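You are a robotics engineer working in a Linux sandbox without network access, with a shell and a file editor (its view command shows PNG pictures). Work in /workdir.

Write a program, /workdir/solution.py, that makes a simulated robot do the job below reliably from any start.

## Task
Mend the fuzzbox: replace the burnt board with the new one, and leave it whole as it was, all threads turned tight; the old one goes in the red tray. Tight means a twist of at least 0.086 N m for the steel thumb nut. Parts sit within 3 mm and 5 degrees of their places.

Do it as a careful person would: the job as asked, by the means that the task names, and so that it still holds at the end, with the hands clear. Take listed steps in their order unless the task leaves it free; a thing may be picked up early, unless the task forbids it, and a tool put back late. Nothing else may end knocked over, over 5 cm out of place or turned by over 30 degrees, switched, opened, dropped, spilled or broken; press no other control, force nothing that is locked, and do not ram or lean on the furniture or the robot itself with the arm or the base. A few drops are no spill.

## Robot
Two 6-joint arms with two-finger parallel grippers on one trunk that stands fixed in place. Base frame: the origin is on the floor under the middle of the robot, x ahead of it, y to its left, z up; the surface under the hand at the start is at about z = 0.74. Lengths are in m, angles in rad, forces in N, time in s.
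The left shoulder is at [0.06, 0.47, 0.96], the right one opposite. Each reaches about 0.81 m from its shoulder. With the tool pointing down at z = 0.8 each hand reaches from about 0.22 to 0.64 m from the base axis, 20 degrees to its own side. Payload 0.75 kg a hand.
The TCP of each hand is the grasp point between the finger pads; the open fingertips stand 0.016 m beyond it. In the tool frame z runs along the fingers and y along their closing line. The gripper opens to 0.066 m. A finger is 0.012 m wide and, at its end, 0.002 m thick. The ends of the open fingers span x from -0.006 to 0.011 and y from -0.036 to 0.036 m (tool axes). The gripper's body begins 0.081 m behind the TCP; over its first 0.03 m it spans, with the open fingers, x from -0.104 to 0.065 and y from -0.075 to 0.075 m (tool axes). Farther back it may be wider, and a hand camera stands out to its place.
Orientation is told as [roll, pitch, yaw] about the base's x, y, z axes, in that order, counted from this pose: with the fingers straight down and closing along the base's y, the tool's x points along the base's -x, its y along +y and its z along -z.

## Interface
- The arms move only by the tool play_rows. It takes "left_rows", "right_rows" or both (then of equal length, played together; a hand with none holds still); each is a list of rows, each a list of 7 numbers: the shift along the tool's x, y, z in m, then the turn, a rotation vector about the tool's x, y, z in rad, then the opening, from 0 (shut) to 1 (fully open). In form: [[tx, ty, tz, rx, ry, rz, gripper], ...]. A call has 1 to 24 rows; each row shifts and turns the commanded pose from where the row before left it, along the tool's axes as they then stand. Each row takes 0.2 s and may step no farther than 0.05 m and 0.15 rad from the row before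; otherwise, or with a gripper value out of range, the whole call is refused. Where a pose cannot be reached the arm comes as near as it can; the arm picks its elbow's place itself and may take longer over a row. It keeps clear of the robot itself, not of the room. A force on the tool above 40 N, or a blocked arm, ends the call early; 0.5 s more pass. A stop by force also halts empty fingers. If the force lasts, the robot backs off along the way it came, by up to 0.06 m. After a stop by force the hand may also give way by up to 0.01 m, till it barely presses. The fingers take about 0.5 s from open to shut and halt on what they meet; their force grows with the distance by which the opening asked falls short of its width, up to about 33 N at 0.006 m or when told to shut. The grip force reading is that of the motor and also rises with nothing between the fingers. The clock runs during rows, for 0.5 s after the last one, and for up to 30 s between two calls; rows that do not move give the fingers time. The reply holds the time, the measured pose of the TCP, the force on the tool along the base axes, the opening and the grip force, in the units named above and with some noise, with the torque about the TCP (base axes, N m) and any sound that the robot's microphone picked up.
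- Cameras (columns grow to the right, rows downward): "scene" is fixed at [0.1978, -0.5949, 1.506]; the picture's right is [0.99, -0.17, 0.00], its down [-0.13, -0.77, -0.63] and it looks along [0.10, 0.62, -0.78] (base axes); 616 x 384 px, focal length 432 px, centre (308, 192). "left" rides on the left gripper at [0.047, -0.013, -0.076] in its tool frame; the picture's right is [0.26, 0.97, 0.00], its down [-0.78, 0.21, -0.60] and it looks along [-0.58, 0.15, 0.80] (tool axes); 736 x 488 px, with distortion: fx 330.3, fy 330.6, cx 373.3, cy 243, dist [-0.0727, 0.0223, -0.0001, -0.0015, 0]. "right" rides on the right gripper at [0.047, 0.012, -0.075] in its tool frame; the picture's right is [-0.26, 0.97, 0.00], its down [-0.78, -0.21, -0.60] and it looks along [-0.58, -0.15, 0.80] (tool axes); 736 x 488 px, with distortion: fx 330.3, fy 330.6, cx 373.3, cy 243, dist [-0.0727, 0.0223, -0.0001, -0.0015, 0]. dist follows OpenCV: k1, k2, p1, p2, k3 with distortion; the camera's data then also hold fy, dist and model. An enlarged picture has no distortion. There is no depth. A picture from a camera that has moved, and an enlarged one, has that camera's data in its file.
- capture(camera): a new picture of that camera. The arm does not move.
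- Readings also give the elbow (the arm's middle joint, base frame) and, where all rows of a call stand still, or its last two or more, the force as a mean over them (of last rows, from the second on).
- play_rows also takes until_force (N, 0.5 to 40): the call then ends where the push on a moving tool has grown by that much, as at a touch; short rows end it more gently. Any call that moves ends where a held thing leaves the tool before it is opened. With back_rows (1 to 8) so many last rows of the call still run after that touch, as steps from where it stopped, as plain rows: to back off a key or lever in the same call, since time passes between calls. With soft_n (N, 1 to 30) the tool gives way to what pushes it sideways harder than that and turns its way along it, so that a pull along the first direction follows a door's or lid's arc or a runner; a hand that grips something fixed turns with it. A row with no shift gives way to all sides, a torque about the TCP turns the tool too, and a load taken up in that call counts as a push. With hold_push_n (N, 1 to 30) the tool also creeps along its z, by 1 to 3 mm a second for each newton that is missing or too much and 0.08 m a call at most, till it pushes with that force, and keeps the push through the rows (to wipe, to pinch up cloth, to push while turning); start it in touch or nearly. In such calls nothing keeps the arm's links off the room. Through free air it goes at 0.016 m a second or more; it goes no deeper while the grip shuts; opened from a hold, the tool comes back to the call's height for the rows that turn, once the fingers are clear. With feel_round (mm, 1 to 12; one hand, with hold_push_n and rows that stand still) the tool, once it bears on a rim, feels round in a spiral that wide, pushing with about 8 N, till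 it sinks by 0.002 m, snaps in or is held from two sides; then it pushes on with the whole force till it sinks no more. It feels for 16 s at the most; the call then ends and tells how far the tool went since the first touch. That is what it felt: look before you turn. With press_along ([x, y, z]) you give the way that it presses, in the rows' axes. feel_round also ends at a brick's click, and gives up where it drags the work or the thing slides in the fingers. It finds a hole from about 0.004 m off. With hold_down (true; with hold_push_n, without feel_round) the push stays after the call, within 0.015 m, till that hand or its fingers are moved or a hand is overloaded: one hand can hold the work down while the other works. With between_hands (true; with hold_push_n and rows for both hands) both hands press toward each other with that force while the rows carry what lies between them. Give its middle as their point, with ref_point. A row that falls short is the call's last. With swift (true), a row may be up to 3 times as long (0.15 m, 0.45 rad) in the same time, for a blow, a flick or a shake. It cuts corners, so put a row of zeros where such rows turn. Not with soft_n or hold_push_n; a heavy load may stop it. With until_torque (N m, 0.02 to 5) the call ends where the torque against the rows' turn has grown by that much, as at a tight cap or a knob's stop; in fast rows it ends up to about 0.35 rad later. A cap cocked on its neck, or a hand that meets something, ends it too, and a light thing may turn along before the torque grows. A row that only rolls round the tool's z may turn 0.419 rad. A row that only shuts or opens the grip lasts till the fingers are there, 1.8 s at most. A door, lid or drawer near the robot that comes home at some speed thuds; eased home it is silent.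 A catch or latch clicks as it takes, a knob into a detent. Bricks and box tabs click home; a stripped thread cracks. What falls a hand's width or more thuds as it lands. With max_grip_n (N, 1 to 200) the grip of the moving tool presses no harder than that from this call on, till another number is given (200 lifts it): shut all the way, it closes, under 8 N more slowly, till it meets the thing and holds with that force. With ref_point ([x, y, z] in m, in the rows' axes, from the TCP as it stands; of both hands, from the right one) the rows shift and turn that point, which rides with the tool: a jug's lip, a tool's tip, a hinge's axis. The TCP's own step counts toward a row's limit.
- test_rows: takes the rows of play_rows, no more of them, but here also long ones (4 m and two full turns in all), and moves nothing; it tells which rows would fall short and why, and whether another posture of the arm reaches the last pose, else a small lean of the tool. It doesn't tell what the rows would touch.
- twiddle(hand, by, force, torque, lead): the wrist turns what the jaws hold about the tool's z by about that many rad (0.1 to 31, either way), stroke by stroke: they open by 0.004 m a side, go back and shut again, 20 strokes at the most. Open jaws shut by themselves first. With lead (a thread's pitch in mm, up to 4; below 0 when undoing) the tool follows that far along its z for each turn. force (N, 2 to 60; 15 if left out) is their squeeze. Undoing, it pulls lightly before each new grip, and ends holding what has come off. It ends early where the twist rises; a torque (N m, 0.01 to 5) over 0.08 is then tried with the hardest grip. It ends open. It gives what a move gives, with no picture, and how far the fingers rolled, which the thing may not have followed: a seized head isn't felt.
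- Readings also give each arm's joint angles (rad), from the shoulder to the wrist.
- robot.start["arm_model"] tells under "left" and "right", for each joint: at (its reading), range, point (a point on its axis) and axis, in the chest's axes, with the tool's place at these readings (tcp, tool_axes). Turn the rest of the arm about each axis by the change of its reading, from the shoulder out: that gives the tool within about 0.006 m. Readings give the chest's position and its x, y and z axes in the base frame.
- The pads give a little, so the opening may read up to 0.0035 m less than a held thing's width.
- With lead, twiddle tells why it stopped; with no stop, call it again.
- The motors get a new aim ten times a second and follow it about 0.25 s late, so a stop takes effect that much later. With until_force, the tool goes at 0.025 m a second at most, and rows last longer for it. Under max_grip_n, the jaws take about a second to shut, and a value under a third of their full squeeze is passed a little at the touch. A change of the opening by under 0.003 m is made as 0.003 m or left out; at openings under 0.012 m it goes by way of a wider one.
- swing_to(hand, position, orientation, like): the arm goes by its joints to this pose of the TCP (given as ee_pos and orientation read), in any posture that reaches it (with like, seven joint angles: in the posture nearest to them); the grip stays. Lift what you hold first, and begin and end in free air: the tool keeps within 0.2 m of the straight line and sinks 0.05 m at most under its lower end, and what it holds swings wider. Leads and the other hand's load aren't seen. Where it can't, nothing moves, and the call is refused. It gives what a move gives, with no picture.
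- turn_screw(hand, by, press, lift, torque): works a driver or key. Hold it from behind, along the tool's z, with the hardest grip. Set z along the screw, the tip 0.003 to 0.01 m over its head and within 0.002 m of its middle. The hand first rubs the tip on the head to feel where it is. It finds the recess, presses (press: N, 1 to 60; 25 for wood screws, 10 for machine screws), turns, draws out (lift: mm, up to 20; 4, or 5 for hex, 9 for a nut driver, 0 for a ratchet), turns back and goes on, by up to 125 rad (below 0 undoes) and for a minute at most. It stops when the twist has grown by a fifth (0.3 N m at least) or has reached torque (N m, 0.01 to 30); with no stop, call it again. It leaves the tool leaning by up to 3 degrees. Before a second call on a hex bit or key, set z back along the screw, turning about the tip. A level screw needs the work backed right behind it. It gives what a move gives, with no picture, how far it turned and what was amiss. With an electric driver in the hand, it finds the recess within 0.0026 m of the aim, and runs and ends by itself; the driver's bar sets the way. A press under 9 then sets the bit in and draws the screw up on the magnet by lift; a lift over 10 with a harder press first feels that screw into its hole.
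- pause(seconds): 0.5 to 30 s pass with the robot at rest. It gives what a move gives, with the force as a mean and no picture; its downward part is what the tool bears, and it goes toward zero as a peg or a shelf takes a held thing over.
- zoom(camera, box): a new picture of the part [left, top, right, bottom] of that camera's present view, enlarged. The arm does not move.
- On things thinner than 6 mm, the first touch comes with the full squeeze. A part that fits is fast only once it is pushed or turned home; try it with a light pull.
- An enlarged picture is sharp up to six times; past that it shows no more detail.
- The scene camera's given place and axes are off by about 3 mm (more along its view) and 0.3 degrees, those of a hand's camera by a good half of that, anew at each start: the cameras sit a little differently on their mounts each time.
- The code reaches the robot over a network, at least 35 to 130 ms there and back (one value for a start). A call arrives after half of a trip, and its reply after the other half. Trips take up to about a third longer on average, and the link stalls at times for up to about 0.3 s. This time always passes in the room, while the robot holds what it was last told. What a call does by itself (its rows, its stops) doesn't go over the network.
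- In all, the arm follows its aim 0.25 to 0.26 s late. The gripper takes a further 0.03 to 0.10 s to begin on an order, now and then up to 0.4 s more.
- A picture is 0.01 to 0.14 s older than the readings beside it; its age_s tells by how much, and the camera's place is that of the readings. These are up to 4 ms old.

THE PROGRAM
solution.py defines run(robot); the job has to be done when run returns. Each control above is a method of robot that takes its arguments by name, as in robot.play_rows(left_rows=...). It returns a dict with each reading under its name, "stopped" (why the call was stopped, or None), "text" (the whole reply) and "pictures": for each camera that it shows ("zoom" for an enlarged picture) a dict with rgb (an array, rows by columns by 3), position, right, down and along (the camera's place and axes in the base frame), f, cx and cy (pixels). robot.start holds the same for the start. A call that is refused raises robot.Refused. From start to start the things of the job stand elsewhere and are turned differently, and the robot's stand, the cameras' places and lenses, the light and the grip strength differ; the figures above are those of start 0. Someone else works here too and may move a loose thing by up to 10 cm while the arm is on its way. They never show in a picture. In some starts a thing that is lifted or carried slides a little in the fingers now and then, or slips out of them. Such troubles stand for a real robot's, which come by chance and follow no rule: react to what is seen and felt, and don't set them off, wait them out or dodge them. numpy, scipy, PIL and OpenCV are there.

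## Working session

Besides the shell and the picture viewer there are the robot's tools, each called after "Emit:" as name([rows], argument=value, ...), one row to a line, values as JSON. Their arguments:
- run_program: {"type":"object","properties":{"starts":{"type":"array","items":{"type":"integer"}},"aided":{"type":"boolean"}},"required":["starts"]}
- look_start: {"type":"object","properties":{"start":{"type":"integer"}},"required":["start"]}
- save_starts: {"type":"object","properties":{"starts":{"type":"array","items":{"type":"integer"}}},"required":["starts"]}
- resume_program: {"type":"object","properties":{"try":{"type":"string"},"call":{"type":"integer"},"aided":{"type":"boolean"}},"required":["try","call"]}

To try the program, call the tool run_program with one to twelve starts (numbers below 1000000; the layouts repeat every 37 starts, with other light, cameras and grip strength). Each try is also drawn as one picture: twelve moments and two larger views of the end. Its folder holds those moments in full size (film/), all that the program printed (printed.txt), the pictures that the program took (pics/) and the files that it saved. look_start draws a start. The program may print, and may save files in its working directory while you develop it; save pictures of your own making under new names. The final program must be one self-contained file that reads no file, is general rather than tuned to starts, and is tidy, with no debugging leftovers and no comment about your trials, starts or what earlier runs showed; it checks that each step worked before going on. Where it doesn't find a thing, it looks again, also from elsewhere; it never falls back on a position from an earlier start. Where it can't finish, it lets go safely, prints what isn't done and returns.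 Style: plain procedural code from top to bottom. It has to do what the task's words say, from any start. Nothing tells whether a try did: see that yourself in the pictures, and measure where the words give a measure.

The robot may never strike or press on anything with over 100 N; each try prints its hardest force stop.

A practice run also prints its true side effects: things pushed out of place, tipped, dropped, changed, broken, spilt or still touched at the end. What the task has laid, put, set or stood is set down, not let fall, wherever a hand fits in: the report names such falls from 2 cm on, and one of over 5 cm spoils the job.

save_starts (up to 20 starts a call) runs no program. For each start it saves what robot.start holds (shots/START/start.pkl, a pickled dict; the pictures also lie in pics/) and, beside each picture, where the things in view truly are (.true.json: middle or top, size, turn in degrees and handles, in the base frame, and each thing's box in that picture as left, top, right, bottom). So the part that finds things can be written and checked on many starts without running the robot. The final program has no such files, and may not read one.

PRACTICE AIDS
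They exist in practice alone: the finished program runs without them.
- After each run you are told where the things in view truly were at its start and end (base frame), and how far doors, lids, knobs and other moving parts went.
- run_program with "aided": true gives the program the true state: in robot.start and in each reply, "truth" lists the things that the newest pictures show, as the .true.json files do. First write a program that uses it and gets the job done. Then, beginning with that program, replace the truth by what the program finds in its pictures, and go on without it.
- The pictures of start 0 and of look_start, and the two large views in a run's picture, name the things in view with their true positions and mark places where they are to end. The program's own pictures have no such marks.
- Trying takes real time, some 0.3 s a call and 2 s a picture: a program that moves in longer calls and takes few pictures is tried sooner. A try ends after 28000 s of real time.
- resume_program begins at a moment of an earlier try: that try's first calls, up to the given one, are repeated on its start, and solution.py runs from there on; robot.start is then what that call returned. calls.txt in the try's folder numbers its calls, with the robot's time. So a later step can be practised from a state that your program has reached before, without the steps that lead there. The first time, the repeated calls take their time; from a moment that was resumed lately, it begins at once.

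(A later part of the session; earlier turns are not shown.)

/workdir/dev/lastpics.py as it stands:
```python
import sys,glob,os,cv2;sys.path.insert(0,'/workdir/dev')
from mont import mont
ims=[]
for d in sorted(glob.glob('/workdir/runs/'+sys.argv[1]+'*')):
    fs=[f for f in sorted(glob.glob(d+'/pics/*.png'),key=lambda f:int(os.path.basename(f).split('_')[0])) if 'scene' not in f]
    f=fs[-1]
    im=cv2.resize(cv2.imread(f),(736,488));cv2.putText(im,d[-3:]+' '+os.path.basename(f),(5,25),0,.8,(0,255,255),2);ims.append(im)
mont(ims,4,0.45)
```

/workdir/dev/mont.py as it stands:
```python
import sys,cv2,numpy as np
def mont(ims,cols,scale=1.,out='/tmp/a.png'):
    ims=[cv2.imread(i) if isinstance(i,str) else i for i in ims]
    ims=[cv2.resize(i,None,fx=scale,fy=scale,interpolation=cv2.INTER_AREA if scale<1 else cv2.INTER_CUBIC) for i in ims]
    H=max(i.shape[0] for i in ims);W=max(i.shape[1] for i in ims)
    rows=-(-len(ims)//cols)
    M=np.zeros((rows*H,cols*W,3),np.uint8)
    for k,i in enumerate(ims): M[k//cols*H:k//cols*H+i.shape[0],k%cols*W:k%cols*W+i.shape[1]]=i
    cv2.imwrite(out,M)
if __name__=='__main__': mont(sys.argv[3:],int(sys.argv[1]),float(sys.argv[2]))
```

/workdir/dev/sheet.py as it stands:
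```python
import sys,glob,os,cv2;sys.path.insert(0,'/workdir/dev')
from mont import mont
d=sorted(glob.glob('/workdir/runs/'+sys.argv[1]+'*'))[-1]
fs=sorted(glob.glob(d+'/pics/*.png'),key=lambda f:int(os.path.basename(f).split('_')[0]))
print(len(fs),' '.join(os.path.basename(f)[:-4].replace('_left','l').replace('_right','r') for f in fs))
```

```bash
cd /workdir/dev; cmp final_058.py ../solution.py && cmp ../solution.py ../runs/058_start183/solution.py && echo same; sed -i 's/mont(ims,3,0.7)/mont(ims,4,0.45)/' lastpics.py; python3 lastpics.py 058; cp /tmp/a.png /tmp/last.png; for s in 176 178 182 183; do python3 sheet.py 058_start$s; done
```

```text
same
157 000_scene 000l 000r 005l 009l 012l 016l 019l 024l 027l 031l 037r 041r 044r 048r 052r 055r 059r 065l 069l 075r 079r 085l 088l 104l 107l 111l 114l 118l 121l 125l 128l 134r 138r 141r 144r 148r 151r 154r 160l 164l 167l 170l 174l 177l 180l 194l 215l 225l 228l 232l 235l 248l 268l 278l 281l 284l 287l 291l 299l 311l 325l 334l 344l 353l 365l 375l 384l 389l 401r 404r 407r 410r 413r 422r 432r 441r 451r 461r 472r 482r 492r 499r 503r 515l 518l 521l 524l 527l 536l 548r 560r 579r 582r 592r 595r 600l 603l 606l 609l 620l 623r 633l 636r 646l 649r 666l 669l 672l 675l 688l 692l 695l 698l 701l 704l 707l 716l 719r 732l 735l 745l 756l 759l 768l 778l 790l 801l 812l 821l 838l 854l 863l 877r 880r 889r 900r 904r 912r 922r 932r 943r 956r 967r 987r 1003r 1011r 1028l 1031l 1042l 1052l 1067l 1070l 1080l 1096l 1099l 1112l
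143 000_scene 000l 000r 005l 010r 014r 017r 021r 025r 028r 032r 038l 042l 045l 049l 053l 056l 060l 064l 068l 074r 078r 082r 088l 092l 095l 100r 104r 107r 111r 125r 147r 157r 160r 163r 167r 180r 200r 212l 215l 218l 221l 225l 233l 245l 257l 270l 281l 293l 304l 314l 321l 325l 337r 340r 343r 347r 350r 358r 367r 377r 386r 397r 407r 415r 429r 435r 439r 451l 454l 457l 460l 463l 474l 485r 498r 514r 517r 526r 529r 534l 537l 540l 544l 554l 557r 567l 570r 581l 584r 594l 597r 608l 611r 628l 631l 634l 637l 648l 651r 663l 666l 676l 687l 690l 698l 710l 719l 728l 738l 747l 761l 779l 787l 802r 805r 810r 813r 816r 819r 822r 832r 843r 846r 854r 863r 871r 882r 899r 910r 929r 945r 959r 967r 982r 985r 995r 1011r 1014r 1024r 1037r 1040r 1053r
145 000_scene 000l 000r 005l 009l 013l 016l 020l 024l 027l 031l 037r 041r 044r 048r 052r 055r 059r 065l 069l 075r 079r 085l 088l 104l 107l 111l 114l 118l 121l 125l 128l 134r 138r 141r 144r 148r 151r 154r 160l 164l 167l 170l 174l 177l 180l 194l 215l 225l 228l 232l 235l 248l 266l 275l 279l 282l 285l 288l 297l 310l 320l 330l 340l 349l 358l 367l 374l 379l 391r 394r 397r 401r 404r 412r 421r 433r 446r 454r 463r 473r 487r 494r 498r 509l 512l 515l 519l 522l 531l 543r 555r 573r 576r 585r 588r 593l 596l 600l 603l 613l 616r 632l 635l 638l 641l 650l 653r 666l 669l 679l 690l 694l 702l 712l 721l 732l 741l 749l 764l 778l 787l 801r 804r 814r 825r 829r 837r 848r 861r 872r 882r 892r 910r 927r 935r 952l 955l 964l 981l 984l 995l 1009l 1012l 1026l
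156 000_scene 000l 000r 005l 009l 012l 016l 019l 023l 026l 030l 036r 040r 043r 047r 051r 054r 058r 064l 068l 074r 078r 084l 087l 103l 106l 110l 113l 117l 120l 124l 127l 133r 137r 140r 143r 147r 150r 153r 159l 163l 166l 169l 173l 176l 179l 193l 211l 221l 224l 228l 231l 244l 265l 275l 278l 281l 284l 287l 296l 311l 323l 332l 344l 355l 365l 375l 382l 386l 398r 401r 404r 407r 410r 419r 429r 438r 447r 456r 466r 478r 495r 501r 505r 517l 520l 523l 526l 529l 540l 551r 564r 580r 583r 592r 595r 600l 603l 606l 609l 620l 623r 633l 636r 655l 658l 661l 664l 674l 678r 688l 691r 703l 706l 717l 728l 731l 739l 750l 761l 772l 781l 791l 805l 826l 834l 853r 856r 865r 875r 887r 890r 899r 910r 920r 928r 937r 947r 961r 979r 987r 1001l 1004l 1015l 1025l 1035l 1045l 1055l 1071l 1074l 1084l 1100l 1103l 1118l 1121l 1135l
```

View /tmp/last.png

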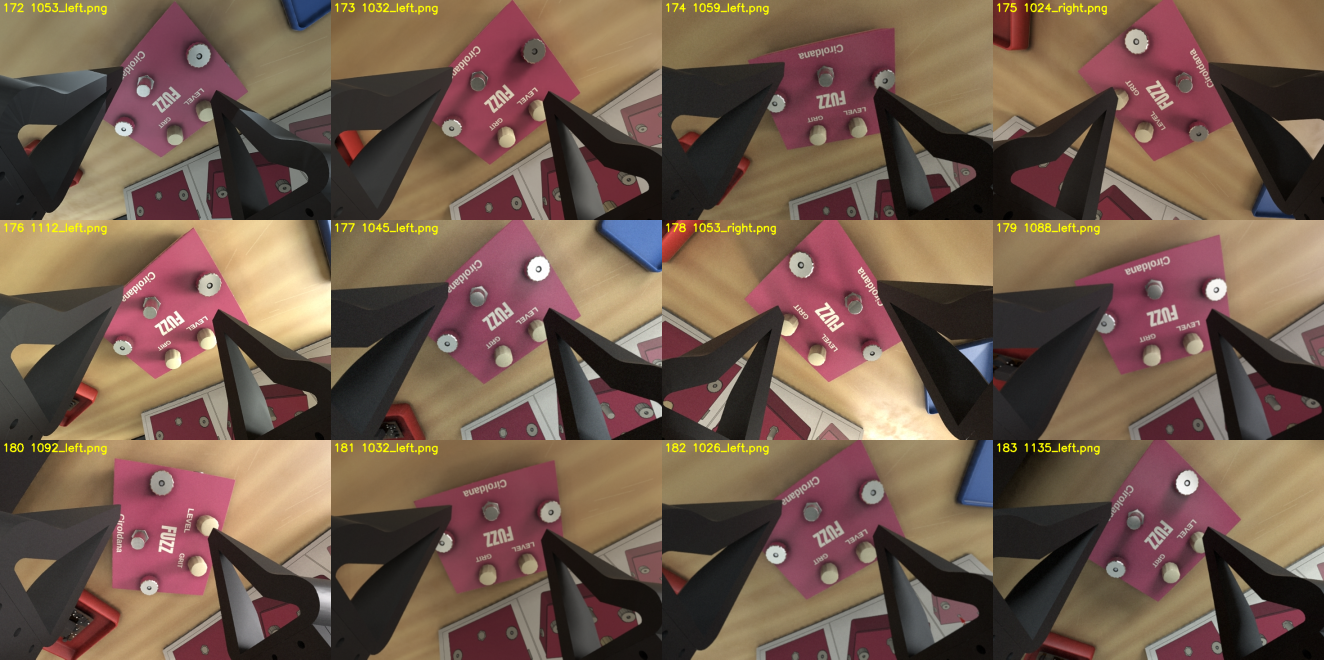

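View /workdir/runs/058_start182/film.png

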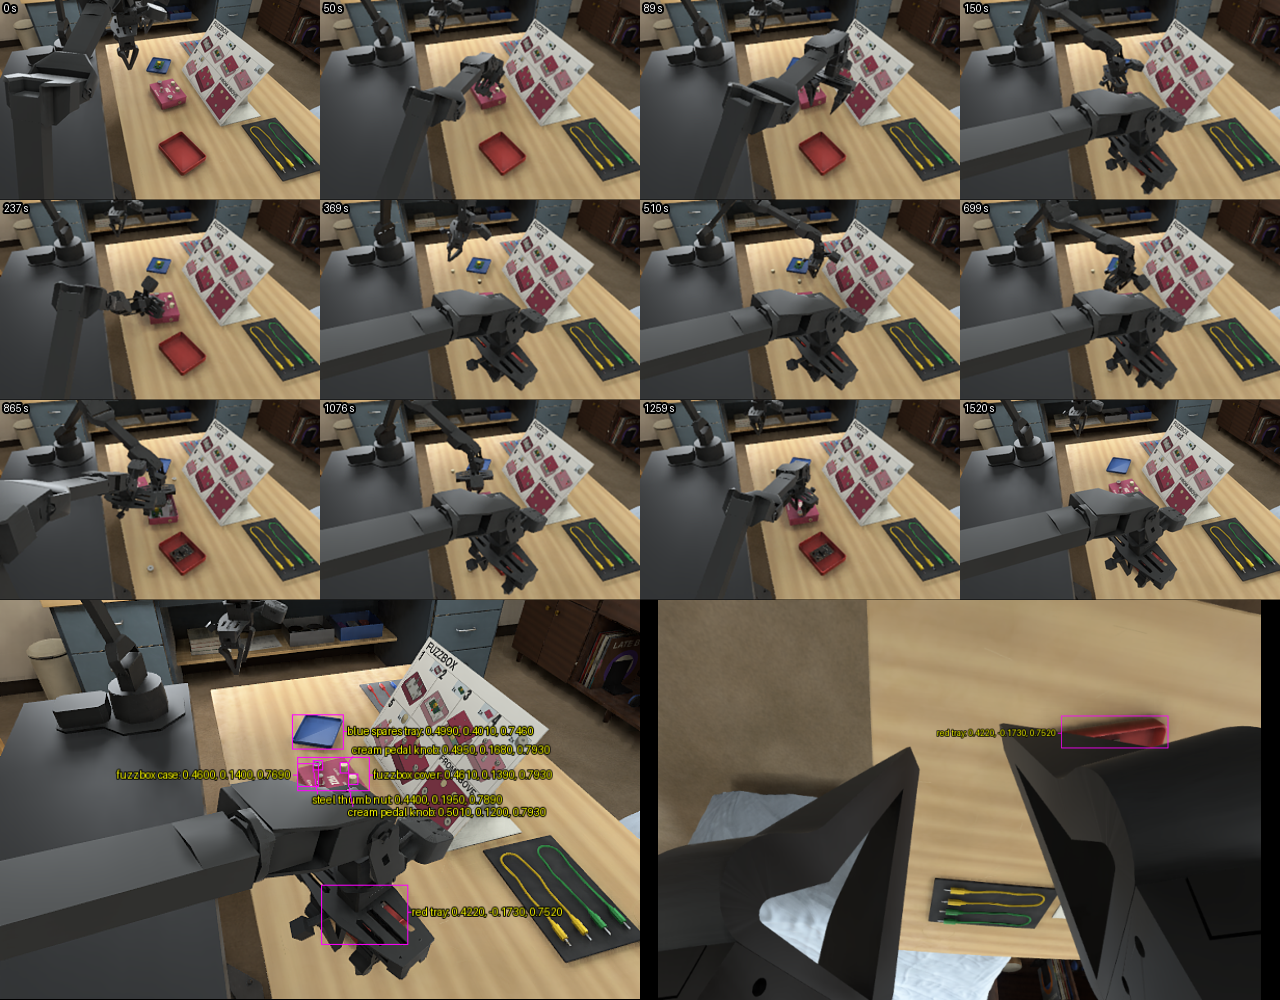

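```bash
cd /workdir/dev; python3 - <<'E'
import sys,cv2,glob;sys.path.insert(0,'.')
from mont import mont
ims=[]
for s,ns in [(176,[672,675,688,695,704,707]),(178,[802,805,810,816,819,822]),(183,[606,609,620,633,636,655]),(183,[664,674,688,1100,1103,1118])]:
    for n in ns:
        im=cv2.imread(glob.glob(f'/workdir/runs/058_start{s}/pics/{n:03d}_*.png')[0]);cv2.putText(im,f'{s} {n}',(5,45),0,1.5,(0,255,255),3);ims.append(im)
mont(ims,6,0.34)
E
sed -n '1034,1056p' ../runs/058_start183/calls.txt | tr '\n' ';'; echo; cmp ../solution.py ../runs/058_start183/solution.py && echo same; grep -nE "open\(|note\(|truth|pickle" ../solution.py
```

```text
1034 1568.2 s pause;1035 1568.2 s capture;1036 1571.0 s play_rows;1037 1572.1 s pause;1038 1572.2 s capture;1039 1573.4 s play_rows;1040 1574.8 s play_rows;1041 1575.9 s play_rows;1042 1576.9 s play_rows;1043 1578.2 s play_rows;1044 1581.5 s play_rows;1045 1582.3 s play_rows;1046 1583.3 s play_rows;1047 1585.0 s play_rows;1048 1586.2 s play_rows;1049 1588.0 s swing_to;1050 1588.8 s swing_to;1051 1592.6 s play_rows;1052 1593.6 s pause;1053 1593.7 s capture;1054 1596.1 s play_rows;1055 1597.2 s pause;1056 1597.2 s capture;
same
```

View /tmp/a.png

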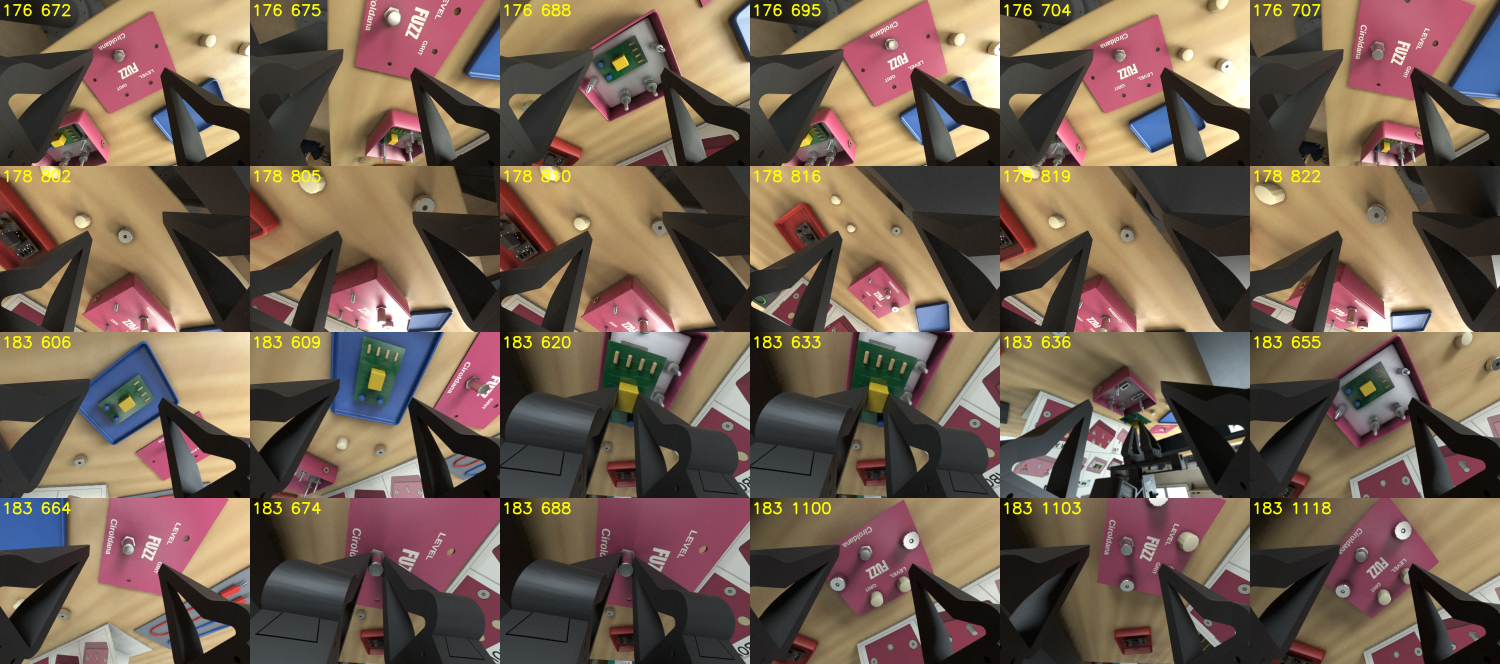

